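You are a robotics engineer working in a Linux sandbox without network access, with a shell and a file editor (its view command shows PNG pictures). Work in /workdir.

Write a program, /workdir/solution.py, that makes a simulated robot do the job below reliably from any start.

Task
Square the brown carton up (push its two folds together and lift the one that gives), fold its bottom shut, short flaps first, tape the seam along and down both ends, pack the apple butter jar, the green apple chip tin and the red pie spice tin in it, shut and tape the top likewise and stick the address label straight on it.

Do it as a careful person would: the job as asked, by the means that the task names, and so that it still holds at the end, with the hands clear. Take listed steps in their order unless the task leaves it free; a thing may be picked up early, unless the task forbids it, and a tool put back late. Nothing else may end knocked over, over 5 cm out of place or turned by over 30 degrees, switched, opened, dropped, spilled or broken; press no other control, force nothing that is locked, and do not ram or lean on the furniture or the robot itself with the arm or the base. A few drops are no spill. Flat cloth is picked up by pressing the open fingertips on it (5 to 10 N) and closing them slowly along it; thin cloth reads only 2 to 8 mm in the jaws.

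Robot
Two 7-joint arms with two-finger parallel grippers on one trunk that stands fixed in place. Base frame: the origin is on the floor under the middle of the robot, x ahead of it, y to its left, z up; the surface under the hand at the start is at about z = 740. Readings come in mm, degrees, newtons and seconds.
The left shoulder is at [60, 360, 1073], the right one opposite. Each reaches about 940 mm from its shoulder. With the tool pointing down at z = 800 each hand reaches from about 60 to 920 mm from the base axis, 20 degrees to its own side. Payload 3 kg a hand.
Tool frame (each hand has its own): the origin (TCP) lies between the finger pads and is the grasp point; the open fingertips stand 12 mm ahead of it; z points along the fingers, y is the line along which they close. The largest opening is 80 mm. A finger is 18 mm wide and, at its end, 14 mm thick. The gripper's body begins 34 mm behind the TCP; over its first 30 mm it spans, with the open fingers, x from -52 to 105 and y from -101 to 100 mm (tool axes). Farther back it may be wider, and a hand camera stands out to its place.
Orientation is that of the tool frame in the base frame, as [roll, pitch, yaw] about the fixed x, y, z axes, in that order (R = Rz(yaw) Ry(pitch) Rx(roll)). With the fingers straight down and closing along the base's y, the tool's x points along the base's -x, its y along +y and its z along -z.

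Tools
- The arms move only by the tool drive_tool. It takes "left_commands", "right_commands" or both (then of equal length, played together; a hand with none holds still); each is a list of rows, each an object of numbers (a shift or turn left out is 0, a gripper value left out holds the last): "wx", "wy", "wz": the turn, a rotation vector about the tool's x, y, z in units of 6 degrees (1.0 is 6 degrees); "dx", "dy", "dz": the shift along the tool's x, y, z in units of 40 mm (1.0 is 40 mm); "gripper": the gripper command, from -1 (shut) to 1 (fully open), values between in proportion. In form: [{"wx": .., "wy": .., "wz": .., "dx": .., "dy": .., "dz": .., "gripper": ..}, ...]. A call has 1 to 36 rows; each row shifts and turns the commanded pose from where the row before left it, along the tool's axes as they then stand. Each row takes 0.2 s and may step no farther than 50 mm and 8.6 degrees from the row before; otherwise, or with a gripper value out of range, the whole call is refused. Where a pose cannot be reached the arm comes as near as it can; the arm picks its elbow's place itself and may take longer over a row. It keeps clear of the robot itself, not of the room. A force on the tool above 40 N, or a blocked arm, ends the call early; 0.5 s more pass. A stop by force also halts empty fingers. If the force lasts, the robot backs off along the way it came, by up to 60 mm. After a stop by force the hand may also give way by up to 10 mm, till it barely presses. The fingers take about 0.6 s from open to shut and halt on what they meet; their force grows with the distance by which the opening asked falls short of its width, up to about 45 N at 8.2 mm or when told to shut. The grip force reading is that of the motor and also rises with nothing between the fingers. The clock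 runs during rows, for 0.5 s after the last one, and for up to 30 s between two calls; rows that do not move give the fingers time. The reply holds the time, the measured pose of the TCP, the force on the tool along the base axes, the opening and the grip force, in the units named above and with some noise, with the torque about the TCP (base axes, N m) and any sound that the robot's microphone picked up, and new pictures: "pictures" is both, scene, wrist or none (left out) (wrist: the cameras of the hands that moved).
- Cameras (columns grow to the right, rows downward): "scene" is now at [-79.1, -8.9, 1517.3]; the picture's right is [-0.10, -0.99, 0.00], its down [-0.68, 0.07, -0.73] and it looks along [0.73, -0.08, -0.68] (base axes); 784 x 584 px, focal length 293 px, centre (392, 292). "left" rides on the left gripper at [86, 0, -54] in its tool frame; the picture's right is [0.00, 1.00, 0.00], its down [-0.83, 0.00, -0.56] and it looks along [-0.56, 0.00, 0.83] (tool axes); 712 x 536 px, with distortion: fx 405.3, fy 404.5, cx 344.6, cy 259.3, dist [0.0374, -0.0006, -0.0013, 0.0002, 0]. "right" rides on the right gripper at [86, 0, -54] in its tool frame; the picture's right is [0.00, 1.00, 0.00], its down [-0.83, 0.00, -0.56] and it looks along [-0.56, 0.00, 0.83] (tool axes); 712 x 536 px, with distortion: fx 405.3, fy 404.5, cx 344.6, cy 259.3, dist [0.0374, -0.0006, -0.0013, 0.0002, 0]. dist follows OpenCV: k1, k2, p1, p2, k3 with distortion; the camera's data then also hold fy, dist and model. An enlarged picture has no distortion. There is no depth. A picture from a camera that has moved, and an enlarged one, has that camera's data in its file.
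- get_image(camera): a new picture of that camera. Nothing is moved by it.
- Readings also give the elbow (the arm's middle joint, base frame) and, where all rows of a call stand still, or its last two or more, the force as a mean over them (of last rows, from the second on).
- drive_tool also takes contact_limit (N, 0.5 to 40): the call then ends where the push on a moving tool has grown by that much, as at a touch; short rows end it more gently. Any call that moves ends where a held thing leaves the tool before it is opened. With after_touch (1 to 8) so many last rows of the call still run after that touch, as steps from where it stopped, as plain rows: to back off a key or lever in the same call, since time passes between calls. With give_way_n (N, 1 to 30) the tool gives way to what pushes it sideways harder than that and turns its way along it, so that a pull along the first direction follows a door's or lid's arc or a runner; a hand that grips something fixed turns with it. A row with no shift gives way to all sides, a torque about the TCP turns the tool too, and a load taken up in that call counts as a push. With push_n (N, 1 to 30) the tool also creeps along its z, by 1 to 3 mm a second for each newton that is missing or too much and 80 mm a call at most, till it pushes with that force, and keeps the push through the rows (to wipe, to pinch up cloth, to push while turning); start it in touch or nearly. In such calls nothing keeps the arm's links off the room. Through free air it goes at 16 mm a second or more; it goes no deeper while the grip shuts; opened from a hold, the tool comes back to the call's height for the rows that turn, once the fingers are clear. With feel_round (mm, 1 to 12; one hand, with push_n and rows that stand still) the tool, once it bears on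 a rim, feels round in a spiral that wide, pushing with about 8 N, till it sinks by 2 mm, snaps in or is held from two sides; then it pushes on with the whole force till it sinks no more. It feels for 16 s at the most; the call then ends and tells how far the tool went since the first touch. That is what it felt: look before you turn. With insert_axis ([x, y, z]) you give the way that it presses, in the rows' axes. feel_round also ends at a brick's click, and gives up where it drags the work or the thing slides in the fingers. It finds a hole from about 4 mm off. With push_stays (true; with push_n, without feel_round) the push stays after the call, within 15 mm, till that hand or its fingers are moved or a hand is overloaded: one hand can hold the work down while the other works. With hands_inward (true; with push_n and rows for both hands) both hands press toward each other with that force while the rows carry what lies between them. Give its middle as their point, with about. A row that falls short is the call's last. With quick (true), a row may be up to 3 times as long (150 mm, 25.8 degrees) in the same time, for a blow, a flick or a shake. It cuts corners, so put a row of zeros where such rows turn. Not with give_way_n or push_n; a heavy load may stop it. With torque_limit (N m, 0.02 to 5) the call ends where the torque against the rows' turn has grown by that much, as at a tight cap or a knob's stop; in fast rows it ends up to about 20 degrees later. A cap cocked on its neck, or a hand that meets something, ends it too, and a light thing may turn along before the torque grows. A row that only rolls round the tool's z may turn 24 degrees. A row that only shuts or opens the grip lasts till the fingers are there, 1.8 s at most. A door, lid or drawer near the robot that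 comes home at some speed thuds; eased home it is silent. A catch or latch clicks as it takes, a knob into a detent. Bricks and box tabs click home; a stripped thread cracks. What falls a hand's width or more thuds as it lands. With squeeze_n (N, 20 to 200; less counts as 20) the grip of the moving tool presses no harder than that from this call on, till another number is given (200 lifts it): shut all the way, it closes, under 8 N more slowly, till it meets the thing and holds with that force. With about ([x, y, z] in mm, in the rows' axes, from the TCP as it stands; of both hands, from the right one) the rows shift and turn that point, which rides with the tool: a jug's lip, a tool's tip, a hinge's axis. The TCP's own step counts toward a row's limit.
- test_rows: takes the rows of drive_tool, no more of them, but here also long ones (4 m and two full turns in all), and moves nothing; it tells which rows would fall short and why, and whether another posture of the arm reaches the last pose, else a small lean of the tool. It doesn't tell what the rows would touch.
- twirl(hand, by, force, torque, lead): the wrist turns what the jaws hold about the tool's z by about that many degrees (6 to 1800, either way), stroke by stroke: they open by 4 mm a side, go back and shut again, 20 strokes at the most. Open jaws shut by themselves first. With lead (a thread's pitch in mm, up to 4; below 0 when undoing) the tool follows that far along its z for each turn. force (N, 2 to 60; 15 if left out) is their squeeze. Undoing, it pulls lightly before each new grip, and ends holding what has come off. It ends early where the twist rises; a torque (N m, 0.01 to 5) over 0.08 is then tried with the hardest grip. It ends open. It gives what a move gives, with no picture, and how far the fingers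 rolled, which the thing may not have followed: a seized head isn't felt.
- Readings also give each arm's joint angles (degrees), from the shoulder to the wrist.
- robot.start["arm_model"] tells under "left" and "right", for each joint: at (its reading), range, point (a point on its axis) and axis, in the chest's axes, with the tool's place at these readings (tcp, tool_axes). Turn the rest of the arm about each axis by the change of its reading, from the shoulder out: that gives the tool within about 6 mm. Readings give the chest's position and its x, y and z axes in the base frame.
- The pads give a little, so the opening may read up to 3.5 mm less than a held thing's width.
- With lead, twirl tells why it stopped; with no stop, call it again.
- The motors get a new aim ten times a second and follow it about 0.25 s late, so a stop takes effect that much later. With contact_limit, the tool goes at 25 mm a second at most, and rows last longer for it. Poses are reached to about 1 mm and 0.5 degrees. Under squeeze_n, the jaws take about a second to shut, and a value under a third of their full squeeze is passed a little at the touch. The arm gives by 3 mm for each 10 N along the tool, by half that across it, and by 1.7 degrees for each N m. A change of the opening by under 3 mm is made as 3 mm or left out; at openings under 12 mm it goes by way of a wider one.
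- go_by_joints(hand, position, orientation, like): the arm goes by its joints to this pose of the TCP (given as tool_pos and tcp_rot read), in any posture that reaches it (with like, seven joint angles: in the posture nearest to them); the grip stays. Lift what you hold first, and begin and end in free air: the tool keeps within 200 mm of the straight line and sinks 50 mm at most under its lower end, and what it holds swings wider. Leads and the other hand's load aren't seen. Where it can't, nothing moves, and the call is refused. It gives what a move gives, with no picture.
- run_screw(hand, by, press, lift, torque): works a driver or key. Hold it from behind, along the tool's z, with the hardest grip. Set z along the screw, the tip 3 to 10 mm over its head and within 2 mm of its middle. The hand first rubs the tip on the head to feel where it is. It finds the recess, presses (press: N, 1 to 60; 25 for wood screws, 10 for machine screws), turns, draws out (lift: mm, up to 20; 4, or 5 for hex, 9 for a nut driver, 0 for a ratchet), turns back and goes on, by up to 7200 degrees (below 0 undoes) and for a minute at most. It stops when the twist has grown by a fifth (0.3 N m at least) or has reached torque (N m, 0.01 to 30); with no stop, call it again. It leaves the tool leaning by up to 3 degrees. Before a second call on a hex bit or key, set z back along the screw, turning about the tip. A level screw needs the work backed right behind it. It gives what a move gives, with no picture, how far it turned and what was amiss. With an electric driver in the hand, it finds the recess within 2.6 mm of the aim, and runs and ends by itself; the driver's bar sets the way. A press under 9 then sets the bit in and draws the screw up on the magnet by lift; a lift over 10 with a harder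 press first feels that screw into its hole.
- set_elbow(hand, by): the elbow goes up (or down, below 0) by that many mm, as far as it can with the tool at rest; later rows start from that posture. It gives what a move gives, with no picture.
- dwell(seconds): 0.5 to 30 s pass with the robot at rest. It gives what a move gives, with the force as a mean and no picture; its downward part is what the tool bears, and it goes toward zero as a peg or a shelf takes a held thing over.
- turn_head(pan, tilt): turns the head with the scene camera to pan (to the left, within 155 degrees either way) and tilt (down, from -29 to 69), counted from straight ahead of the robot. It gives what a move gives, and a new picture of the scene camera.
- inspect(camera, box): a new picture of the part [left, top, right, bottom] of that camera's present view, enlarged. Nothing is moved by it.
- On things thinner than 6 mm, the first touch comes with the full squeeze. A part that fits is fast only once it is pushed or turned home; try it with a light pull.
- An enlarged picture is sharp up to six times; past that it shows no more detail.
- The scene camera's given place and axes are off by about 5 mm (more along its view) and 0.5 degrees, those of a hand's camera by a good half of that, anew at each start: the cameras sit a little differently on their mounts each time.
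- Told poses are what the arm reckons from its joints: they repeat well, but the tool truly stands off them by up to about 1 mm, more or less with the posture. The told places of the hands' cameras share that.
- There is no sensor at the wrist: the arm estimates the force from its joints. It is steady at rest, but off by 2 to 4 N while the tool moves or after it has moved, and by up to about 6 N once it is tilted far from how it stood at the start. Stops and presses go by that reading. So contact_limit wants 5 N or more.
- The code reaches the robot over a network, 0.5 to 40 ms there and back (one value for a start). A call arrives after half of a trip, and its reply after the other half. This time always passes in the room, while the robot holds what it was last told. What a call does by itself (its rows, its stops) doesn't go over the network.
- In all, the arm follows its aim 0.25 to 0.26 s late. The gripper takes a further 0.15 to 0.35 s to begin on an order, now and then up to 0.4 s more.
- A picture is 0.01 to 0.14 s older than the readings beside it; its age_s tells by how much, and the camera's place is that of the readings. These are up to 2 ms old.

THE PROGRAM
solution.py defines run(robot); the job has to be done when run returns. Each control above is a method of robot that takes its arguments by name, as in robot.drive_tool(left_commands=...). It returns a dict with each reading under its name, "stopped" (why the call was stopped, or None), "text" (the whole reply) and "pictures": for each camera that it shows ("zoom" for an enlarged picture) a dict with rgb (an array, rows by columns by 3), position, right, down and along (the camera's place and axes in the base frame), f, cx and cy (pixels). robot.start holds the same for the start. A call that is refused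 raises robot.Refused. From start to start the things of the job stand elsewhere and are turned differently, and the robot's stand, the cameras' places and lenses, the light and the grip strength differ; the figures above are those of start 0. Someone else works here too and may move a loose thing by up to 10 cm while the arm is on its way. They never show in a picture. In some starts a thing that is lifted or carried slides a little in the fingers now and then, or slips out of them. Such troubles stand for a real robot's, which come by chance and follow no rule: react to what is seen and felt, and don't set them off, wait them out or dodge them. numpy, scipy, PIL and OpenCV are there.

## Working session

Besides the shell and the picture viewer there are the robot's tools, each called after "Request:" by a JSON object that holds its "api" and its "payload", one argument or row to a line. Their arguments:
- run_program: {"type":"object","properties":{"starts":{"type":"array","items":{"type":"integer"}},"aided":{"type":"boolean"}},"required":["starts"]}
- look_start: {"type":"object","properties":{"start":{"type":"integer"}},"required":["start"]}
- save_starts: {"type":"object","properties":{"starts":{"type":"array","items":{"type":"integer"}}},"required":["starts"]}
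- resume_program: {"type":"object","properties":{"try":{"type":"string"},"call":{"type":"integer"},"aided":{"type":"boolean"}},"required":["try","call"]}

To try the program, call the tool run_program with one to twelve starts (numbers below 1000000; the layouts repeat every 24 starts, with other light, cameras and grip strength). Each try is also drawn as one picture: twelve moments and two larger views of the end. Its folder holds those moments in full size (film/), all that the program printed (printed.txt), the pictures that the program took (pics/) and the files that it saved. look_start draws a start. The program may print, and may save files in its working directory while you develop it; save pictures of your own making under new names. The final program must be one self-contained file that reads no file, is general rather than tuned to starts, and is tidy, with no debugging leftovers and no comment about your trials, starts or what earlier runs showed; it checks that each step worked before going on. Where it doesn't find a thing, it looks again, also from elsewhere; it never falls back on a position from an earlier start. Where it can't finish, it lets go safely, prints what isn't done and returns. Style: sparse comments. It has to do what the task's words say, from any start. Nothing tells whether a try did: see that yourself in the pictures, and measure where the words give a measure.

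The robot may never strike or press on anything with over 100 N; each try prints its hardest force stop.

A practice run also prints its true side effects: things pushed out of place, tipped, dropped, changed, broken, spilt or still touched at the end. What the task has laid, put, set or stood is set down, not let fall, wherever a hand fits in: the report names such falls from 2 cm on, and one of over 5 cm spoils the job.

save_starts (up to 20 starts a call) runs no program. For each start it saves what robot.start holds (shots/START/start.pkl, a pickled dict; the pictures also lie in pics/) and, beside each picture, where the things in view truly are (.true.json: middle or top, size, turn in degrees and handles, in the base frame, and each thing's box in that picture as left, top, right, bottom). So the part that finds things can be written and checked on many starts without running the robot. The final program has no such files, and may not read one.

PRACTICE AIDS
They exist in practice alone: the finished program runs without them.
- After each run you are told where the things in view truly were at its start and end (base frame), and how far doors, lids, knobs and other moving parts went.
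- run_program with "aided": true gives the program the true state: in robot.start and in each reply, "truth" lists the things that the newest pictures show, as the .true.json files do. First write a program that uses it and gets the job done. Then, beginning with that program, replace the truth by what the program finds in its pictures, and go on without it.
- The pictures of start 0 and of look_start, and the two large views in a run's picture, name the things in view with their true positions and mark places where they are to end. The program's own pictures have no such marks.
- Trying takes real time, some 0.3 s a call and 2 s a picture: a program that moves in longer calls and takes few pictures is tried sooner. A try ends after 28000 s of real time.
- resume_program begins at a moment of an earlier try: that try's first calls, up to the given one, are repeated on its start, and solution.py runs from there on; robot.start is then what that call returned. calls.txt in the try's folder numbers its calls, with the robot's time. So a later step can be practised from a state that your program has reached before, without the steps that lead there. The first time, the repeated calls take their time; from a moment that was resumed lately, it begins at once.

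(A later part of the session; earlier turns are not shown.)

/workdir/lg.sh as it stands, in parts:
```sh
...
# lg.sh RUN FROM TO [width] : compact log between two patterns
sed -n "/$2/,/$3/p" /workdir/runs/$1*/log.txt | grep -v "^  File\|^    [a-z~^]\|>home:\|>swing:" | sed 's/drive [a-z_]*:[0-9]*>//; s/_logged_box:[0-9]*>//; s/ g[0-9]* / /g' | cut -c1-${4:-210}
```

```bash
cd /workdir; cat src/k_label.py dev/log.py dev/ed.py lib.py; ls; ls runs | tail -20
```

```text
# ---------------------------------------------------------------- the label

LABEL_ACROSS = -28  # as on the leaflet, it lies toward the front wall


def pinch_at(hand, tip, azimuth, pitch):
    """One finger over the other, their tips at that point and the camera on the arm's own side."""
    R = aim(cos(pitch) * heading(azimuth) - sin(pitch) * Z, heading(azimuth + (90 if hand == 'left' else -90)))
    return pose(tip - TIP * R[:, 2], R)


def pinch_posture(hand, T):
    """The leeway and the joint angles of the best posture with the wrist turned over and the elbow out."""
    side = 1 if hand == 'left' else -1
    return max(((margin, q.tolist()) for q, margin in zip(*postures(hand, T))
                if side * q[4] > 60 and q[1] > 0 and side * q[2] < 0), default=(-90, None))


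def locate_label(job):
    place = job.eyes.search('address label', find_label, 'right')
    hand = max(HANDS, key=lambda h: leeway(h, camera_over(place, 270, 110, place[2] + 180)))
    view = job.eyes.look_over(hand, place, 270, 110, place[2] + 180)
    job.arms.home()
    place = best_fit(label_sheet, [place], view, 'white', 0.6, reaches=(8, 4, 2))
    if place is None:
        raise Trouble('the address label is not where it was')
    job.label = place


def take_label(job):
    """Pinches the end that stands out from the feeder and peels the label back off its liner."""
    locate_label(job)
    arms, place = job.arms, job.label

    def at(hand, along, dz):
        return pinch_at(hand, level(place, LABEL_Z + dz) + (along - 41) * heading(place[2]), place[2], 42)

    def white_on_feeder():
        view = job.eyes.look(hand)
        return share_of(view, 'white', carry(standing(place, LABEL_Z), block(range(-20, 41, 5), range(-25, 26, 5), (0,))))

    hand = max(HANDS, key=lambda h: min(pinch_posture(h, at(h, *leg))[0] for leg in ((-14, 0), (46, 112))))
    arms.swing(hand, at(hand, 10, 150), pinch_posture(hand, at(hand, -14, 0))[1] or HOME_JOINTS[hand])
    arms.go(hand, [at(hand, 10, 150), at(hand, -14, 45)], jaws=40, step=25)
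    arms.go(hand, [at(hand, -14, 3), at(hand, 0, 0)], step=8, wait=1)
    before = white_on_feeder()
    if before < 0.25:
        raise Trouble('the address label is not under the fingers')
    arms.go(hand, at(hand, 0, 10), jaws=0, step=2, wait=3)
    arms.go(hand, [at(hand, n - n * cos(45), n * sin(45)) for n in (18, 48, 88, 128, 158)], step=8, wait=2)
    if white_on_feeder() > before / 2:
        arms.grip(hand, 40)
        raise Trouble('the address label has stayed on the feeder')
    return hand


def stick_label(job):
    """Lets the hanging end land first and lays the rest down from there."""
    locate_standing(job, SHUT, close=True)
    hand = job.attempt(take_label)
    arms, azimuth = job.arms, job.box[2]
    far_end = job.on_box(54, LABEL_ACROSS, job.rim() + 2)

    def at(along, dz):
        return pinch_at(hand, far_end + along * heading(azimuth) + dz * Z, azimuth, 40)

    arms.go(hand, [shifted(arms.aimed[hand], 50 * Z), at(-57, 130), at(-57, 88)], step=25, wait=3)
    arms.go(hand, [at(-57, 76), at(-68, 66), at(-80, 47), at(-89, 28), at(-93, 19)], step=4, wait=1)
    arms.grip(hand, 20, wait=3)
    arms.go(hand, [at(-105, 21), at(-125, 24)], step=3, wait=1)
    arms.go(hand, at(-130, 70), step=10)


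def label_on_top(job):
    """The label's place on the carton: along, across and the angle to the seam."""
    view = locate_standing(job, SHUT, close=True)[1]
    top = standing(job.box, job.rim() + 2)
    plan = Plan((job.box[0] - 110, job.box[0] + 110), (job.box[1] - 80, job.box[1] + 80), top[2, 3])
    sheets = plan.blobs((plan.tone(view, 'card') < 0.3) & (plan.tone(view, 'white') > 0.55), 4000, 10, 14)
    starts = [V(0, LABEL_ACROSS, 0)] + [V(*carry(inverse(top), level(m))[:2], wrap(a - job.box[2], 180))
                                        for m, a, _, _ in map(rectangle, sheets[:1])]
    place = best_fit(lambda p: placed(top @ pose(-LABEL_Z * Z), label_sheet(p)), starts, view, 'white', 0.6)
    if place is None:
        raise Trouble('the address label is not seen on the carton')
    return place


def press_label(job):
    arms = job.arms
    along, across, _ = label_on_top(job)
    for offset in (42, 14, -14, -42):
        T = pose(job.on_box(along + offset, across, job.rim() + 2 + TIP), down(job.box[2] + 180))
        arms.go('left', shifted(T, 14 * Z), jaws=30, step=25)
        arms.go('left', shifted(T, -4 * Z), step=5, wait=2)
        arms.go('left', shifted(T, 14 * Z), step=8)
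    skew = label_on_top(job)[2]
    if abs(skew) > 5:
        print(f'The label lies {abs(skew):.0f} degrees askew.')


# ---- dev logging
import json as _json, traceback as _tb
np.set_printoptions(precision=1, suppress=True, linewidth=200)
SEEN = {}
LOG = open('log.txt', 'w')
def log(*a): print(*a, file=LOG, flush=True)
def both(*a): print(*a); log(*a)
class Spy:
    def __init__(self, robot): self.r, self.n, self.start, self.t, self.Refused = robot, 0, robot.start, 0, robot.Refused
    def __getattr__(self, name):
        def f(**kw):
            r = getattr(self.r, name)(**kw); self.n += 1; self.t = r.get('time_s', self.t)
            T = {t['name']: t for t in r.get('truth', [])}
            who = [f'{x.name}:{x.lineno}' for x in _tb.extract_stack()[:-1] if x.name not in ('call', 'move', 'go', 'grip', 'look', 'zoom', 'zoom_at', 'attempt', 'run', '<module>', '_run_code', '_run_module_as_main', 'run_path', '_run_module_code')][-2:]
            s = f'{self.n + BASE} [{self.t:.1f}] {name[:5]} ' + '>'.join(who)
            if name in ('inspect', 'get_image'):
                SEEN.clear(); SEEN.update(T)
                c = T.get('brown carton')
                s += ' ' + ' '.join(f"{n[13:].replace(' flap','').replace('bottom','B').replace('top','T')}={v['now']}" for n, v in sorted(T.items()) if 'now' in v and abs(v['now']) > .9 and 'back wall' not in n) + (f" {c['centre']} {c['yaw']} {c['tilt']}" if c else '')
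            elif name != 'test_rows':
                for h in HANDS:
                    if h + '_commands' in kw or kw.get('hand') == h or name == 'dwell':
                        s += f" |{h[0]} p" + ','.join(f'{v:.1f}' for v in r[h+'_tool_pos']) + ' F' + ','.join(f'{v:.1f}' for v in r[h+'_force']) + (' T' + ','.join(f'{v:.2f}' for v in r[h+'_torque']) if 'tape' in s or 'bear' in s or 'exp' in s else '') + f" o{r[h+'_opening']:.1f} g{r[h+'_grasp_force']:.0f} q" + ','.join(f'{v:.0f}' for v in r[h+'_joint angles'])
                if r['stopped']: s += f" STOP {r['stopped']}"
                s += ' ' + ' '.join(l[:170] for l in r['text'].split('\n') if not l.startswith(('time_s','left_','right_','left joints','right joints','chest','head','stops so far','stopped in','hardest')))
            log(s)
            return r
        return f
def dump(job, name, n):
    d = dict(lenses={k: (l.grey.tolist(), l.error.tolist()) for k, l in job.eyes.lenses.items()},
             table=[float(job.eyes.table.front), float(job.eyes.table.left), None if job.eyes.table.leaflet is None else job.eyes.table.leaflet.tolist()],
             goods={g.name: list(map(float, p)) for g, p in job.goods.items()}, site=[job.site.work.tolist(), job.site.flat.tolist(), float(job.site.shelf)],
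             call=n, stage=name, bottom_up=job.bottom_up, flaps=list(map(float, job.flaps)), packed={g.name: float(a) for g, a in job.packed.items()}, **{k: getattr(job, k).tolist() for k in ('box', 'gun', 'gun_home', 'label')})
    _json.dump(d, open(f'state_{name}.json', 'w'))
def restore(job, d):
    for k, (g, e) in d['lenses'].items(): job.eyes.lenses[k].grey, job.eyes.lenses[k].error = V(*g), V(*e)
    t = d['table']; job.eyes.table = Table(t[0], t[1], None if t[2] is None else np.array(t[2]))
    job.goods = {g: V(*d['goods'][g.name]) for g in GOODS if g.name in d['goods']}
    job.site = Site(V(*d['site'][0]), V(*d['site'][1]), d['site'][2])
    for k in ('box', 'gun', 'gun_home', 'label'): setattr(job, k, V(*d.get(k, d['gun'])))
    job.bottom_up = d.get('bottom_up', True); job.flaps = V(*d.get('flaps', OPEN)); job.packed = {g: d['packed'][g.name] for g in GOODS if g.name in d.get('packed', {})}
    job.eyes.wide = job.eyes.look('scene')
_locate_box = Job.locate_box
def _logged_box(self, name, *a, **k):
    r = _locate_box(self, name, *a, **k); log('      box', name, self.box, r[0]); return r
Job.locate_box = _logged_box
_print = print
def print(*a, **k):
    _print(*a, **k)
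    if 'file' not in k: log('!!', *a)
def both(*a): print(*a)
def _wrap(name, show=lambda a, r: r):
    f = globals()[name]
    def g(*a, **k):
        r = f(*a, **k); log('      ' + name, show(a, r)); return r
    globals()[name] = g
_wrap('near_flap_angle'); _wrap('taped'); _wrap('label_on_top'); _wrap('goods_inside', lambda a, r: {g.colour: round(float(v), 1) for g, v in r.items()})
NAMES = 'look room square stand fold1 tape1 tip upright spread jar green red erect fold2 tape2 gunback label press'.split()
def run_stages(robot, state=None, last=None):
    spy = Spy(robot); job = Job(spy); stages = list(zip(NAMES, STEPS))
    if state:
        restore(job, state); stages = stages[NAMES.index(state['stage']) + 1:]
    for name, (_, f, tries) in stages:
        try: job.attempt(f, tries)
        except Exception as t:
            print(f'FAILED {name} at call {spy.n + BASE}: {t!r}'); log(_tb.format_exc()); return job
        dump(job, name, spy.n + BASE); log(f'== {name} done, call {spy.n + BASE}, t={spy.t:.0f} box {job.box}')
        if name == last: break
    print(f'done to {name}, call {spy.n + BASE}')
    return job
def edit(f, *pairs):
    s=open(f).read()
    for a,b in pairs:
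        assert s.count(a)==1, (f,a,s.count(a))
        s=s.replace(a,b)
    open(f,'w').write(s)
def between(f,a,b,new):
    s=open(f).read(); i=s.index(a); j=s.index(b,i) if b else len(s)
    open(f,'w').write(s[:i]+new+s[j:])
import glob, json, os, sys, time, pickle
for f in sorted(glob.glob('/workdir/src/[a-y]_*.py')): exec(compile(open(f).read(), f, 'exec'))
import tools
np.set_printoptions(precision=1, suppress=True, linewidth=200)
def draw(view, solids, img=None, col=(0,255,255)):
    img = np.clip(view.rgb,0,255).astype(np.uint8) if img is None else img
    for s in solids:
        h = cv2.convexHull(view.project(s).astype(np.float32))
        cv2.polylines(img, [np.round(h*16).astype(np.int32)], True, col, 1, cv2.LINE_AA, 4)
    return img
def show(view, colour, solids, reach=4, k=2, tone=False):
    t=view.tone(colour); o=Outline(view,t,solids,reach); uv=o.points(np.vstack(solids))
    img=(np.dstack([t]*3)*200 if tone else np.clip(view.rgb,0,255)).astype(np.uint8)
    img=cv2.resize(img,None,fx=k,fy=k,interpolation=cv2.INTER_LINEAR)
    for a,b,keep in zip(uv,o.edge,o.keep):
        if keep:
            cv2.circle(img,tuple(((a+.5)*k).astype(int)),1,(0,255,255),-1); cv2.circle(img,tuple(((b+.5)*k).astype(int)),1,(255,0,0),-1)
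    lo=np.maximum(uv.min(0)-25,0).astype(int)*k; hi=(uv.max(0)+25).astype(int)*k
    return img[lo[1]:hi[1],lo[0]:hi[0]]
def sheet(ims,cols,w,name='v/a.png'):
    ims=[cv2.resize(a,(w,int(a.shape[0]*w/a.shape[1])),interpolation=cv2.INTER_AREA) for a in ims]
    rows=[]
    for i in range(0,len(ims),cols):
        r=ims[i:i+cols]; h=max(a.shape[0] for a in r); row=np.zeros((h,w*cols,3),np.uint8)
        for j,a in enumerate(r): row[:a.shape[0],j*w:(j+1)*w]=a
        rows.append(row)
    tools.save('/workdir/'+name,np.vstack(rows))
def true_things(i):
    T={}
    for f in glob.glob(f'/workdir/shots/{i%24}/pics/*.true.json'):
        for t in json.load(open(f))['things']: T[t['name']]=t
    return T
def true_flat(i):
    T=true_things(i)
    if 'brown carton' in T: c=T['brown carton']; return V(*(V(*c['centre'])+70*heading(c['yaw']))[:2],c['yaw'])
    c=T['brown carton inside']; y=c['yaw']; p=V(*c.get('centre',c.get('top')))+45*heading(y+90)+70*heading(y); return V(p[0],p[1],y)
def pics(d,kind): return [tools.load(f) for f in sorted(glob.glob(f'/workdir/{d}/pics/*_{kind}.png')) if not os.path.basename(f).startswith('000')]
def state(run, stage='look'): return json.load(open(glob.glob(f'/workdir/runs/{run}/state_{stage}.json')[0]))
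def view_of(run, name):
    cam = name.split('_')[1]; cam = 'scene' if cam == 'zoom' else cam
    L = Lens(6, .6); g, e = state(run)['lenses'][cam]; L.grey, L.error = V(*g), V(*e)
    return View(tools.load(f'/workdir/runs/{run}/pics/{name}.png'), L)
__pycache__
aik.py
bak
dev
go.sh
kin.py
lg.sh
lib.py
mk.sh
mont.py
pics
runs
shots
solution.py
src
start0
t1.py
t10.py
t2.py
t3.py
t4.py
t5.py
t6.py
t7.py
t8.py
t9.py
tools.py
v
x.sh
046_start0
047_start0
048_start0
049_start0
050_start0
051_start0
052_start0
053_start0
054_start0
055_start0
055_start3
056_start1
056_start2
056_start4
056_start5
056_start6
056_start7
056_start8
056_start9
057_start7
```

```bash
cd /workdir; for s in 1 8 9; do echo "--- $s"; grep -n -B7 -A2 "slipped" runs/056_start$s/log.txt | cut -c1-200 | head -24; done
```

```text
--- 1
--- 8
--- 9
```

```bash
cd /workdir; cat dev/e60.py; cat runs/057_start7/log.txt | sed 's/drive [a-z_]*:[0-9]*>//' | cut -c1-220 | tail -62
```

```text
def exp(job):
    arms = job.arms
    def pic(): job.eyes.look('right')
    take_gun(job); pic()
    hold_flaps(job)
    top, ahead = job.rim() + 1.75, heading(job.box[2])
    wall = HALF_LENGTH + CARD / 2 + ROLLER_RADIUS
    def at(along, dz, lean): return roller_at(job, along, top + dz, lean)
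    def go(*way, **k): arms.go('right', way, **{'step': 5, 'wait': 2, **k})
    FL = -8
    go(shifted(arms.aimed['right'], 200 * Z), at(145, 50, FL), step=30, turn=6); pic()
    go(at(wall + 16, -46, FL), step=20)
    go(at(wall + 3, -46, FL))
    for d in (2, 5, 8):
        go(at(wall - d, -46, FL))
    for z in (-32, -18, -4):
        go(at(wall - 8, z, FL))
    go(at(wall - 6, 20, FL)); pic()
    go(at(94, 20, 15), step=6, turn=4)
    go(at(94, 12 - 4, 15))
    go(at(20, 8, 15))
    hold_from_the_side(job)
    go(at(-98, 7, 15)); pic()
    go(at(-108, 14, 5), at(-wall - 4, 8, -30), at(-wall - 7, -9, -68), step=12, turn=5)
    for d in (0, 3, 6):
        go(at(d - wall, -9, -68))
    for z in (-20, -30, -40, -50):
        go(at(6 - wall, z, -68))
    pic()
    for depth, lean in ((50, -50), (50, -42), (50, -38), (48, -35), (48, -31)):
        go(at(2 - wall, -depth, lean), turn=3, step=40)
        if 'snap' in arms.last['text']: break
    go(at(-135, -depth, lean), step=15)
    leave_seam(job); pic()
    T = gun_frame(job.gun) @ GUN_GRIP
    go(shifted(T, 280 * Z), shifted(T, 80 * Z), step=30, turn=6); pic()
    go(shifted(T, .5 * Z), contact_limit=9); pic()
    arms.grip('right', 50, wait=1)
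    arms.go('right', shifted(T, 100 * Z), step=25)
    check_tape(job)
156 [340.2] take_gun:1271 |r p746.7,-358.2,892.4 F-1.7,-0.1,-4.7 T0.01,0.00,0.02 o22.1 g20 q18,32,-19,109,20,25,-11 
157 [340.2] get_i exp:1765>pic:1764 back B=42.7 front B=37.4 left B=86.0 right B=86.0 right wall=89.9 [617.0, -53.0, 861.0] 2.0 90
158 [344.3] hold_flaps:1304 |l p541.8,17.9,986.4 F1.3,0.9,-1.6 T-0.21,0.39,0.00 o69.7 g0 q16,13,21,115,-6,52,41 
159 [347.1] hold_flaps:1306 |l p542.3,16.1,927.1 F0.1,-0.4,12.9 T-0.11,0.15,-0.02 o67.9 g0 q16,19,20,118,-9,44,43 
160 [353.2] drive exp:1772 |r p769.2,18.7,1149.4 F-1.7,1.5,-3.2 T-0.42,-0.03,-0.02 o22.1 g21 q20,38,-4,71,81,70,68 
161 [353.2] get_i exp:1772>pic:1764 back B=90.0 back T=1.5 front B=89.5 left B=89.7 left wall=89.9 right B=89.7 [616.0, -53.0, 861.0] 2.0 90
162 [355.1] drive exp:1773 |r p755.2,19.0,1053.3 F-3.6,0.3,-2.1 T-0.27,-0.04,-0.26 o22.1 g20 q18,40,-2,79,84,67,57 
163 [356.6] drive exp:1774 |r p742.0,18.3,1053.8 F-1.1,2.0,-3.4 T-0.20,-0.01,0.01 o22.1 g20 q19,38,-1,83,85,66,55 
164 [357.8] drive exp:1776 |r p737.8,18.1,1053.9 F-0.6,1.8,-4.2 T-0.14,0.08,-0.12 o22.1 g20 q19,37,-1,84,85,66,54 
165 [358.9] drive exp:1776 |r p735.5,18.4,1054.2 F0.9,-0.7,-6.0 T0.07,-0.48,-0.28 o22.1 g20 q19,36,-1,85,85,66,54 
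166 [360.0] drive exp:1776 |r p732.2,17.9,1053.8 F2.0,0.4,-3.7 T-0.17,-0.64,-0.26 o22.1 g20 q19,35,-1,86,86,65,53 heard: rip
167 [361.5] drive exp:1778 |r p731.9,17.3,1067.8 F0.8,0.9,-3.9 T-0.18,-0.62,-0.35 o22.3 g20 q19,34,-1,86,85,66,54 
168 [363.0] drive exp:1778 |r p731.6,17.5,1081.6 F2.0,1.2,-4.3 T-0.16,-0.57,-0.24 o22.3 g20 q19,33,-1,86,84,66,56 
169 [364.5] drive exp:1778 |r p731.4,17.3,1095.6 F0.5,-1.1,-4.4 T-0.04,-0.56,-0.21 o22.3 g20 q19,32,-1,85,84,66,57 
170 [366.4] drive exp:1779 |r p733.2,17.6,1119.8 F-1.7,0.2,-6.8 T0.16,0.03,-0.32 o22.1 g20 q19,32,-1,84,82,67,61 
171 [366.4] get_i exp:1779>pic:1764 back B=90.0 back T=1.5 front B=89.6 left B=89.7 left wall=89.9 right B=89.7 [616.0, -53.0, 861.0] 2.0 90
172 [369.4] drive exp:1780 |r p789.1,19.2,1102.1 F-1.4,1.6,-3.4 T-0.23,-0.09,-0.05 o22.1 g20 q16,51,-2,55,77,78,92 
173 [370.9] drive exp:1781 |r p788.8,19.1,1091.6 F-1.7,0.8,3.5 T-0.40,0.18,-0.18 o22.1 g20 q16,51,-1,56,78,78,92 heard: snap, rip
174 [374.8] drive exp:1782 |r p714.4,17.0,1091.3 F-2.1,1.3,-0.7 T-0.02,0.31,-0.18 o22.1 g20 q19,34,-3,84,81,75,82 heard: rip, rip
175 [376.1] hold_from_the_side:1320 |l p541.5,17.9,944.4 F0.2,1.1,-1.1 T-0.26,0.05,-0.07 o69.7 g0 q16,17,20,117,-8,47,42 
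176 [380.9] hold_from_the_side:1321 |l p625.6,70.9,954.5 F0.1,1.9,-1.6 T-0.31,-0.07,0.12 o59.8 g0 q6,20,14,116,60,44,-114 
177 [382.8] hold_from_the_side:1323 |l p627.3,70.6,928.4 F0.7,1.2,17.3 T-0.19,0.03,0.01 o59.8 g0 q6,23,15,116,62,42,-118 
178 [388.5] drive exp:1784 |r p596.8,13.7,1089.2 F-3.9,1.5,-0.8 T-0.19,0.48,-0.20 o22.1 g20 q21,15,-0,112,85,69,73 heard: rip, rip, rip, rip
179 [388.5] get_i exp:1784>pic:1764 back B=90.3 back T=1.7 front B=90.3 left B=90.0 left wall=89.9 right B=90.0 right wall=89.9 [616.0, -52.0, 861.0] 2.0 90
180 [395.6] drive exp:1785 |r p337.7,7.8,1004.9 F-2.5,-1.0,-5.4 T-0.06,0.24,-0.08 o22.1 g21 q29,-14,14,163,141,61,-47 
181 [396.9] drive exp:1787 |r p344.8,7.6,1004.9 F-2.3,0.3,-5.2 T-0.10,0.33,-0.31 o22.1 g20 q28,-13,14,162,140,61,-47 
182 [398.0] drive exp:1787 |r p346.5,7.7,1005.5 F-7.6,0.4,-5.1 T-0.17,0.42,-0.18 o22.3 g20 q28,-13,14,162,140,61,-46 heard: rip
183 [399.1] drive exp:1787 |r p349.2,7.8,1004.7 F-6.4,0.2,-6.2 T0.01,0.33,-0.21 o22.8 g20 q28,-12,13,162,139,61,-46 
184 [400.6] drive exp:1789 |r p349.8,7.6,993.7 F-6.1,0.3,-4.9 T0.00,0.55,-0.13 o22.8 g20 q28,-10,13,162,140,62,-48 heard: rip
185 [402.0] drive exp:1789 |r p349.6,7.6,983.9 F-6.6,0.9,-4.0 T-0.13,0.58,-0.31 o22.8 g20 q27,-8,13,161,140,63,-50 
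186 [403.3] drive exp:1789 |r p349.5,7.6,974.5 F-6.2,1.7,-4.1 T-0.19,0.74,-0.29 o22.8 g20 q27,-6,13,161,140,64,-51 
187 [404.6] drive exp:1789 |r p349.7,7.2,964.4 F-4.7,-0.2,-5.8 T-0.16,0.68,-0.11 o22.8 g20 q27,-4,13,161,140,66,-53 
188 [404.6] get_i exp:1790>pic:1764 back B=90.3 back T=1.7 front B=90.3 left B=90.0 left wall=89.9 right B=90.0 right wall=89.9 [617.0, -52.0, 861.0] 2.0 90
189 [406.7] drive exp:1792 |r p384.8,8.8,1007.8 F-1.3,0.8,-5.1 T0.05,0.32,-0.27 o23.0 g20 q26,-9,11,155,129,57,-24 
190 [408.3] drive exp:1792 |r p406.5,8.5,1022.7 F-2.1,1.8,-2.9 T-0.33,0.29,-0.28 o23.0 g20 q26,-9,10,152,122,55,-11 
191 [409.6] drive exp:1792 |r p416.9,8.8,1028.5 F-2.2,0.7,-3.3 T-0.34,0.15,-0.20 o23.0 g20 q25,-8,10,150,119,55,-5 
192 [410.7] drive exp:1792 |r p425.9,9.0,1035.1 F-4.1,1.3,-5.4 T-0.14,-0.01,-0.34 o23.0 g20 q25,-8,9,148,117,54,0 
193 [412.0] drive exp:1792 |r p437.6,9.4,1040.3 F-3.4,1.4,-2.7 T-0.34,0.22,0.01 o23.0 g20 q24,-7,8,146,113,54,6 heard: snap
194 [413.3] drive exp:1794 |r p416.3,9.3,1039.4 F-2.0,1.1,-4.0 T-0.12,0.13,-0.22 o23.0 g20 q25,-10,9,149,115,54,6 
195 [415.2] leave_seam:1381 |r p415.6,9.1,1132.5 F-3.0,1.1,-4.9 T-0.22,0.14,-0.43 o23.0 g20 q28,-20,7,147,106,49,22 
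196 [419.4] leave_seam:1383 |l p450.3,450.2,1050.0 F1.0,0.5,-0.6 T-0.07,0.17,-0.04 o59.8 g0 q-26,-25,12,147,6,58,-18 
197 [421.3] leave_seam:1385 |r p605.0,14.3,1182.7 F-3.6,1.8,-5.8 T-0.09,-0.06,-0.34 o22.1 g20 q21,8,0,108,82,67,73 
198 [421.3] get_i exp:1795>pic:1764 back B=90.3 front B=90.3 left B=90.0 left wall=89.9 right B=90.0 right wall=89.9 [617.0, -52.0, 861.0] 2.0 90
199 [426.6] drive exp:1797 |r p746.3,-358.2,977.3 F0.0,0.1,1.3 T-0.18,0.06,-0.06 o0.0 g16 q13,23,-14,108,9,33,-4 STOP stopped in row 24 (right hand): the held thing left the tool; the commanded pose is now the measured o
!! FAILED Trouble('stopped in row 24 (right hand): the held thing left the tool; the commanded pose is now the measured one')
Traceback (most recent call last):
  File "solution.py", line 1806, in run
    try: exp(job)
         ~~~^^^^^
  File "solution.py", line 1797, in exp
    go(shifted(T, 280 * Z), shifted(T, 80 * Z), step=30, turn=6); pic()
    ~~^^^^^^^^^^^^^^^^^^^^^^^^^^^^^^^^^^^^^^^^^^^^^^^^^^^^^^^^^^
  File "solution.py", line 1770, in go
    def go(*way, **k): arms.go('right', way, **{'step': 5, 'wait': 2, **k})
                       ~~~~~~~^^^^^^^^^^^^^^^^^^^^^^^^^^^^^^^^^^^^^^^^^^^^^
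  File "solution.py", line 618, in go
    return self.move(**{hand: way}, jaws=None if jaws is None else {hand: jaws}, **options)
           ~~~~~~~~~^^^^^^^^^^^^^^^^^^^^^^^^^^^^^^^^^^^^^^^^^^^^^^^^^^^^^^^^^^^^^^^^^^^^^^^
  File "solution.py", line 609, in move
    raise Trouble(reply['stopped'] or 'a pose was out of reach')
<run_path>.Trouble: stopped in row 24 (right hand): the held thing left the tool; the commanded pose is now the measured one
```

```bash
cd /workdir; for s in 1 8 9; do echo "--- $s"; grep -n -B6 -A3 "left the tool" runs/056_start$s/log.txt | sed 's/drive [a-z_]*:[0-9]*>//' | cut -c1-200 | head -36; done; ls runs/057_start7 runs/057_start7/pics; cat runs/057_start7/printed.txt | tail -20
```

```text
--- 1
36-35 [45.6] inspe search:734>zoom_across:696  [730.0, -40.0, 742.0] -90.0 0
37-36 [49.6] take_good:865 |l p717.0,97.5,844.0 F-1.0,-0.4,-0.2 o79.7 g0 q18,44,4,88,-4,49,24 
38-37 [50.9] take_good:866 |l p717.0,97.7,819.0 F-0.2,-0.4,0.0 o79.7 g0 q18,46,4,88,-4,46,24 
39-38 [50.9] get_i put_one_aside:913>take_good:867 left wall=2.0 right wall=2.0 [730.0, -40.0, 742.0] -90.0 0
40-39 [53.5] take_good:871 |l p717.9,99.4,774.9 F-1.4,-0.9,1.0 o79.7 g0 q18,51,4,86,-4,43,24 
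41-40 [55.2] take_good:873 |l p716.9,99.4,774.8 F-1.3,-1.0,1.1 o44.0 g24 q18,51,4,86,-4,43,24 
42:41 [56.4] put_one_aside:914 |l p717.4,99.5,858.7 F0.4,0.3,-0.7 o26.5 g0 q18,42,4,88,-4,49,24 STOP stopped in row 4 (left hand): the held thing left the tool; the commanded pose is now the measured 
43:!! Trying again: stopped in row 4 (left hand): the held thing left the tool; the commanded pose is now the measured one
44-42 [57.5] let_go:661 |l p717.3,99.5,888.6 F-0.9,0.4,-1.1 o0.0 g18 q18,40,4,88,-4,52,23 
45-43 [61.5] home:645 |l p449.6,449.8,1049.4 F-0.5,-1.0,-1.0 o0.0 g19 q-2,-25,-11,147,-5,57,-9 
46-44 [61.5] inspe search:734>zoom_across:696  [730.0, -40.0, 742.0] -90.0 0
--- 8
37-36 [54.0] inspe search:734>zoom_across:696  [676.0, 35.0, 742.0] -95.0 0
38-37 [57.3] take_good:865 |l p719.7,311.8,843.6 F-0.3,-0.2,0.1 o80.0 g0 q12,37,-8,101,7,43,-30 
39-38 [58.6] take_good:866 |l p719.6,311.7,819.8 F-1.0,-0.6,1.0 o80.0 g0 q12,39,-8,101,7,41,-30 
40-39 [58.6] get_i put_one_aside:913>take_good:867 left wall=2.0 [676.0, 35.0, 742.0] -95.0 0
41-40 [61.1] take_good:871 |l p720.6,313.1,775.6 F-0.6,-0.1,0.0 o80.0 g0 q11,45,-7,99,8,37,-31 
42-41 [63.0] take_good:873 |l p720.6,313.1,775.7 F-0.5,0.0,0.0 o44.0 g40 q11,45,-7,99,8,37,-31 
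43:42 [65.9] put_one_aside:914 |l p707.6,394.2,868.2 F0.0,-0.6,1.4 o0.0 g0 q17,34,-22,104,17,45,19 STOP stopped in row 13 (left hand): the held thing left the tool; the commanded pose is now the measu
44:!! Trying again: stopped in row 13 (left hand): the held thing left the tool; the commanded pose is now the measured one
45-43 [67.0] let_go:661 |l p707.2,394.7,897.8 F0.2,0.1,-1.0 o0.0 g31 q17,31,-22,104,15,48,20 
46-44 [70.0] home:645 |l p449.2,449.5,1049.5 F1.1,-0.6,2.4 o0.0 g31 q16,-28,-27,147,-15,58,-1 
47-45 [70.0] inspe search:734>zoom_across:696  [676.0, 35.0, 742.0] -95.0 0
--
256-224 [492.6] take_gun:1271 |r p869.1,-474.1,891.6 F0.2,-0.8,-3.5 o22.0 g40 q-6,53,-3,68,4,42,-3 
257-225 [497.1] hold_flaps:1304 |l p566.0,-21.0,988.0 F-0.8,-1.5,-1.1 o69.5 g0 q24,20,14,105,-6,56,29 
258-226 [499.8] hold_flaps:1306 |l p566.8,-21.0,927.1 F-0.7,1.7,12.5 o69.0 g0 q24,25,13,108,-7,48,30 
259-227 [502.6] run_tape:1354 |r p863.8,-431.2,1096.1 F0.0,0.1,-3.3 o22.0 g40 q-6,54,-2,36,7,82,9 right hand out of reach, approached as far as the arm can: row 10 (row 10: the arm is stretched; short
260-228 [503.4] leave_seam:1381 |r p864.2,-431.0,1096.0 F0.5,-0.2,-3.6 o22.0 g40 q-6,54,-2,35,7,82,9 
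261-229 [507.8] leave_seam:1383 |l p449.9,450.0,1049.8 F0.6,-1.9,-0.5 o69.5 g0 q-3,-25,-10,147,-4,57,-10 
262:230 [511.1] put_gun_down:1278 |r p871.3,-473.5,800.2 F0.8,-0.4,4.0 o0.0 g30 q-9,63,1,64,-1,35,-1 STOP stopped in row 12 (right hand): the held thing left the tool; the commanded pose is now the me
263:!! FAILED tape1 at call 230: Trouble('stopped in row 12 (right hand): the held thing left the tool; the commanded pose is now the measured one')
264-Traceback (most recent call last):
265-  File "solution.py", line 1417, in tape_seam
266-    run_tape(job)
--
291-    ~~~~~~~^^^^^^^^^^^^^^^^^^^^^^^^^^^^^^^^^^^^^^^^^^^^^^^^^^^^^^^^^^^^^^^^^^^^^
292-  File "solution.py", line 618, in go
293-    return self.move(**{hand: way}, jaws=None if jaws is None else {hand: jaws}, **options)
294-           ~~~~~~~~~^^^^^^^^^^^^^^^^^^^^^^^^^^^^^^^^^^^^^^^^^^^^^^^^^^^^^^^^^^^^^^^^^^^^^^^
295-  File "solution.py", line 609, in move
296-    raise Trouble(reply['stopped'] or 'a pose was out of reach')
297:<run_path>.Trouble: stopped in row 12 (right hand): the held thing left the tool; the commanded pose is now the measured one
298-
--- 9
36-35 [41.3] inspe search:734>zoom_across:696 right wall=2.0 [608.0, 5.0, 742.0] -96.0 0
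37-36 [44.8] take_good:865 |l p357.4,151.9,844.7 F-1.7,-1.2,1.7 o80.0 g0 q24,-1,11,163,1,18,34 
38-37 [46.1] take_good:866 |l p357.4,151.7,820.6 F-2.6,-0.7,1.9 o80.0 g0 q24,4,10,162,-3,13,37 
39-38 [46.1] get_i put_one_aside:913>take_good:867 left wall=2.0 [608.0, 5.0, 742.0] -96.0 0
40-39 [48.6] take_good:871 |l p356.9,152.6,776.3 F-0.9,-0.4,2.6 o80.0 g0 q28,14,4,161,-10,5,42 
41-40 [50.6] take_good:873 |l p356.8,152.6,776.3 F-0.9,-0.4,2.5 o43.5 g24 q28,14,4,161,-10,5,42 
42:41 [52.0] put_one_aside:914 |l p364.2,160.4,868.8 F-2.6,-1.0,1.0 o2.3 g0 q22,-6,12,163,4,23,32 STOP stopped in row 5 (left hand): the held thing left the tool; the commanded pose is now the measure
43:!! Trying again: stopped in row 5 (left hand): the held thing left the tool; the commanded pose is now the measured one
44-42 [53.1] let_go:661 |l p363.9,160.8,898.4 F-2.2,-1.4,-0.3 o0.0 g17 q23,-12,11,163,5,30,31 
45-43 [56.3] home:645 |l p450.3,451.0,1049.8 F-3.5,-1.4,-0.6 o0.0 g17 q5,-25,-17,147,-8,58,-6 
46-44 [56.3] inspe search:734>zoom_across:696 right wall=2.0 [608.0, 5.0, 742.0] -96.0 0
runs/057_start7:
calls.txt
film
film.png
log.txt
pics
printed.txt
solution.py

runs/057_start7/pics:
183_scene.json
183_scene.png
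184_zoom.json
184_zoom.png
186_right.json
186_right.png
191_right.json
191_right.png
196_right.json
196_right.png
207_right.json
207_right.png
216_right.json
216_right.png
225_right.json
225_right.png
236_right.json
236_right.png
FAILED Trouble('stopped in row 24 (right hand): the held thing left the tool; the commanded pose is now the measured one')
```

View /workdir/runs/057_start7/film.png

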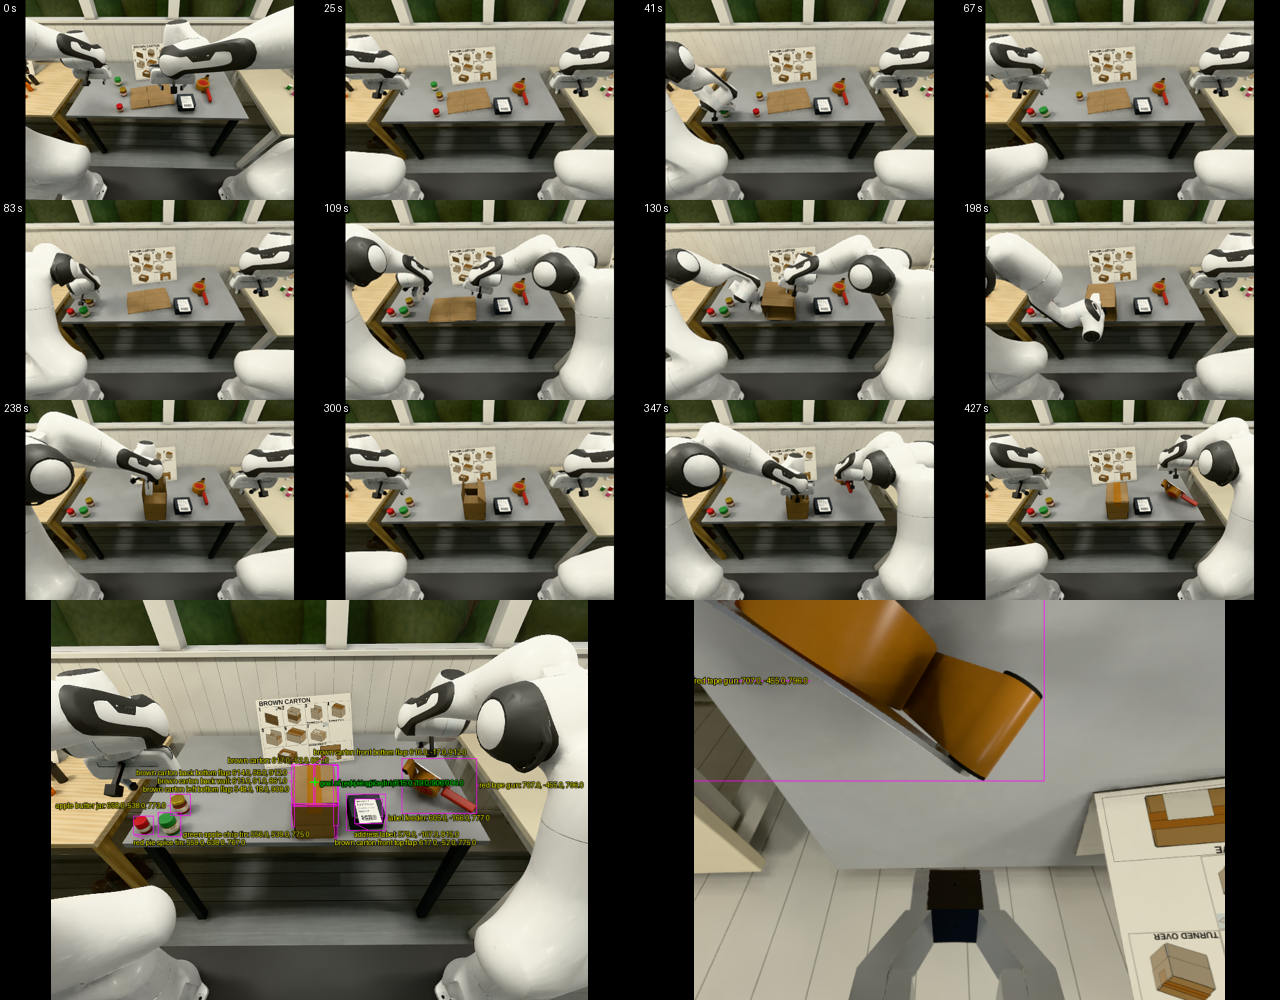

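```bash
cd /workdir; grep -n "left the tool\|STOP" runs/05[56]*/log.txt | sed 's/drive [a-z_]*:[0-9]*>//' | cut -c1-230; grep -h "grasp_force\| g[0-9][0-9] " runs/056_start7/log.txt | head -0; sed -n '/take_gun:1271/,$p' runs/056_start7/log.txt | grep -v "^  File\|^    [a-z~^]\|>home:\|>swing:" | sed 's/drive [a-z_]*:[0-9]*>//' | grep "gun\|!!" | cut -c1-200
```

```text
runs/055_start3/log.txt:319:277 [605.5] lower_into_box:1546 |l p622.5,11.1,819.7 F-0.7,0.2,4.0 o43.1 g30 q33,40,-2,100,3,42,31 STOP stopped in row 14 (left hand): the force on the tool changed by as much as was asked; the commande
runs/056_start1/log.txt:42:41 [56.4] put_one_aside:914 |l p717.4,99.5,858.7 F0.4,0.3,-0.7 o26.5 g0 q18,42,4,88,-4,49,24 STOP stopped in row 4 (left hand): the held thing left the tool; the commanded pose is now the measured one 
runs/056_start1/log.txt:43:!! Trying again: stopped in row 4 (left hand): the held thing left the tool; the commanded pose is now the measured one
runs/056_start2/log.txt:318:276 [601.1] lower_into_box:1549 |l p620.1,8.9,820.0 F0.3,0.0,4.0 o42.7 g44 q33,39,-1,100,3,43,30 STOP stopped in row 14 (left hand): the force on the tool changed by as much as was asked; the commanded 
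runs/056_start7/log.txt:207:185 [418.5] put_gun_down:1278 |r p749.4,-357.8,800.5 F-0.7,0.2,2.6 o21.2 g0 q5,42,-4,106,7,15,-3 STOP stopped in row 30 (right hand): the force on the tool passed its limit at 40 N (the readings are fro
runs/056_start7/log.txt:279:251 [566.3] bear:1341 |r p787.7,21.6,1095.2 F-2.9,1.6,1.3 o38.4 g0 q2,53,25,57,58,69,94 STOP stopped in row 4 (left hand): the force on the tool passed its limit at 40 N (the readings are from after the
runs/056_start7/log.txt:283:255 [574.7] put_gun_down:1278 |r p625.7,-38.7,1163.5 F-2.5,0.5,-0.6 o0.0 g15 q-11,13,29,103,61,70,69 STOP stopped in row 3 (right hand): the held thing left the tool; the commanded pose is now the measu
runs/056_start7/log.txt:284:!! FAILED tape1 at call 255: Trouble('stopped in row 3 (right hand): the held thing left the tool; the commanded pose is now the measured one')
runs/056_start7/log.txt:321:<run_path>.Trouble: stopped in row 3 (right hand): the held thing left the tool; the commanded pose is now the measured one
runs/056_start8/log.txt:43:42 [65.9] put_one_aside:914 |l p707.6,394.2,868.2 F0.0,-0.6,1.4 o0.0 g0 q17,34,-22,104,17,45,19 STOP stopped in row 13 (left hand): the held thing left the tool; the commanded pose is now the measured on
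runs/056_start8/log.txt:44:!! Trying again: stopped in row 13 (left hand): the held thing left the tool; the commanded pose is now the measured one
runs/056_start8/log.txt:262:230 [511.1] put_gun_down:1278 |r p871.3,-473.5,800.2 F0.8,-0.4,4.0 o0.0 g30 q-9,63,1,64,-1,35,-1 STOP stopped in row 12 (right hand): the held thing left the tool; the commanded pose is now the measured
runs/056_start8/log.txt:263:!! FAILED tape1 at call 230: Trouble('stopped in row 12 (right hand): the held thing left the tool; the commanded pose is now the measured one')
runs/056_start8/log.txt:297:<run_path>.Trouble: stopped in row 12 (right hand): the held thing left the tool; the commanded pose is now the measured one
runs/056_start9/log.txt:42:41 [52.0] put_one_aside:914 |l p364.2,160.4,868.8 F-2.6,-1.0,1.0 o2.3 g0 q22,-6,12,163,4,23,32 STOP stopped in row 5 (left hand): the held thing left the tool; the commanded pose is now the measured one 
runs/056_start9/log.txt:43:!! Trying again: stopped in row 5 (left hand): the held thing left the tool; the commanded pose is now the measured one
runs/056_start9/log.txt:200:179 [386.9] roll:1351 |r p583.3,7.3,1094.0 F1.1,-0.7,-1.6 o22.0 g24 q31,14,-13,112,84,76,71 STOP stopped in row 10 (right hand): the force on the tool changed by as much as was asked; the commanded pose
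159 [347.0] take_gun:1271 |r p747.0,-358.4,893.0 F-1.0,0.9,-4.4 o22.1 g20 q19,32,-19,108,19,25,-11 
185 [418.5] put_gun_down:1278 |r p749.4,-357.8,800.5 F-0.7,0.2,2.6 o21.2 g0 q5,42,-4,106,7,15,-3 STOP stopped in row 30 (right hand): the force on the tool passed its limit at 40 N (the readings are f
!! Trying again: stopped in row 30 (right hand): the force on the tool passed its limit at 40 N (the readings are from after the stop); the commanded pose is now the measured one
194 [434.3] locate_gun:1222 |r p726.1,-362.6,881.8 F-0.6,1.5,1.2 o50.1 g0 q7,29,-7,114,4,20,3 
195 [434.3] get_i take_gun:1265>locate_gun:1223 back B=90.3 front B=90.3 left B=90.0 left wall=89.9 right B=90.0 right wall=89.9 [616.0, -53.0, 861.0] 2.0 90
196 [435.5] grip_gun:1235 |r p751.3,-366.9,815.1 F-0.9,0.6,0.2 o50.1 g0 q5,40,-5,106,5,17,2 
197 [437.9] grip_gun:1236 |r p750.6,-367.4,773.5 F-0.3,-0.3,1.6 o50.1 g0 q4,45,-4,105,6,13,2 
198 [439.2] grip_gun:1238 |r p750.7,-367.5,773.2 F0.2,-1.5,2.8 o22.1 g20 q4,46,-4,105,6,13,2 
199 [441.7] take_gun:1271 |r p750.8,-366.9,892.7 F-2.1,0.8,-3.0 o22.1 g20 q6,31,-7,108,4,24,3 
224 [513.6] put_gun_down:1278 |r p751.2,-366.3,796.5 F-0.9,1.8,-4.1 o22.1 g20 q-1,42,0,106,-6,16,10 heard: snap
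225 [515.5] put_gun_down:1279 |r p751.6,-366.7,773.6 F1.2,0.8,-0.9 o22.1 g20 q-1,45,-0,105,-6,13,10 
226 [516.6] put_gun_down:1280 |r p751.5,-366.5,772.4 F0.3,-1.1,0.6 o49.9 g0 q-1,46,0,104,-6,14,10 
227 [517.9] put_gun_down:1281 |r p751.3,-366.6,872.0 F0.1,-0.2,0.2 o49.9 g0 q-3,33,3,108,-7,22,10 
!! Trying again: the roller does not bear on the carton
235 [531.6] locate_gun:1222 |r p730.1,-361.4,882.2 F0.5,0.4,-0.9 o49.9 g0 q-2,29,2,113,-4,21,8 
236 [531.6] get_i take_gun:1265>locate_gun:1223 back B=90.3 front B=90.3 left B=90.0 left wall=89.9 right B=90.0 right wall=89.9 [617.0, -53.0, 861.0] 2.0 90
237 [532.8] grip_gun:1235 |r p755.6,-366.1,815.1 F-0.5,0.6,2.1 o49.9 g0 q-2,41,1,105,-5,18,8 
238 [535.2] grip_gun:1236 |r p754.5,-365.9,772.5 F-0.6,1.5,0.2 o49.9 g0 q-1,46,0,104,-5,14,9 
239 [536.6] grip_gun:1238 |r p754.5,-365.4,772.6 F0.1,1.0,0.1 o22.1 g20 q-1,46,0,104,-5,14,9 
240 [539.1] take_gun:1271 |r p755.4,-366.2,892.3 F0.7,1.7,-3.5 o22.1 g20 q-1,32,1,107,-4,25,8 
255 [574.7] put_gun_down:1278 |r p625.7,-38.7,1163.5 F-2.5,0.5,-0.6 o0.0 g15 q-11,13,29,103,61,70,69 STOP stopped in row 3 (right hand): the held thing left the tool; the commanded pose is now the mea
!! FAILED tape1 at call 255: Trouble('stopped in row 3 (right hand): the held thing left the tool; the commanded pose is now the measured one')
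```

```bash
cd /workdir; for d in runs/055_start0 runs/055_start3 runs/056_start?; do echo "$d: $(sed -n '1,/== room done/p' $d/log.txt | grep 'take_good:873\|take_good:87[0-9] .* g[1-9][0-9]\|!!' | sed 's/.* o\([0-9.]*\) g\([0-9]*\).*/\1@\2/; s/!! Trying again: \(.\{20\}\).*/[\1]/' | tr '\n' ' ')"; done; sed -n '/^22[0-9] /p' runs/056_start8/log.txt | cut -c1-330
```

```text
runs/055_start0: 53.8@46 43.7@46 52.1@44 
runs/055_start3: 53.9@30 43.9@30 52.0@30 
runs/056_start1: 53.7@24 44.0@24 [stopped in row 4 (le] 44.0@24 51.0@24 
runs/056_start2: 53.6@44 44.0@44 51.7@44 
runs/056_start4: 54.0@31 43.7@31 [the apple butter jar] 52.1@31 
runs/056_start5: 53.0@28 43.9@28 52.1@28 
runs/056_start6: [the green apple chip] [the green apple chip] !! FAILED room at call 28: Trouble('the green apple chip tin cannot be set down aside') 
runs/056_start7: 54.1@20 43.7@21 51.3@21 
runs/056_start8: 54.0@40 44.0@40 [stopped in row 13 (l] 44.0@40 52.0@40 
runs/056_start9: 53.4@24 43.5@24 [stopped in row 5 (le] 43.5@24 51.3@24 
220 [485.0] get_i take_gun:1265>locate_gun:1223 front B=50.5 right B=86.8 right wall=89.9 [625.0, -106.0, 861.0] -11.0 90
221 [486.3] drive take_gun:1270>grip_gun:1235 |r p869.0,-473.3,813.0 F0.1,-1.2,0.8 o50.0 g0 q-6,62,-2,66,4,36,-4 
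222 [488.7] drive take_gun:1270>grip_gun:1236 |r p869.1,-473.1,771.9 F-0.8,0.3,1.3 o50.0 g0 q-7,67,-2,62,4,34,-4 
223 [490.0] drive take_gun:1270>grip_gun:1238 |r p869.0,-473.1,771.6 F-2.7,-0.3,3.6 o22.0 g40 q-6,67,-2,62,4,34,-4 
224 [492.6] drive tape_seam:1414>take_gun:1271 |r p869.1,-474.1,891.6 F0.2,-0.8,-3.5 o22.0 g40 q-6,53,-3,68,4,42,-3 
225 [497.1] drive tape_seam:1416>hold_flaps:1304 |l p566.0,-21.0,988.0 F-0.8,-1.5,-1.1 o69.5 g0 q24,20,14,105,-6,56,29 
226 [499.8] drive tape_seam:1416>hold_flaps:1306 |l p566.8,-21.0,927.1 F-0.7,1.7,12.5 o69.0 g0 q24,25,13,108,-7,48,30 
227 [502.6] drive tape_seam:1417>run_tape:1354 |r p863.8,-431.2,1096.1 F0.0,0.1,-3.3 o22.0 g40 q-6,54,-2,36,7,82,9 right hand out of reach, approached as far as the arm can: row 10 (row 10: the arm is stretched; short by 13.0 mm and 4.0 degrees)
228 [503.4] drive tape_seam:1419>leave_seam:1381 |r p864.2,-431.0,1096.0 F0.5,-0.2,-3.6 o22.0 g40 q-6,54,-2,35,7,82,9 
229 [507.8] drive tape_seam:1419>leave_seam:1383 |l p449.9,450.0,1049.8 F0.6,-1.9,-0.5 o69.5 g0 q-3,-25,-10,147,-4,57,-10 
```

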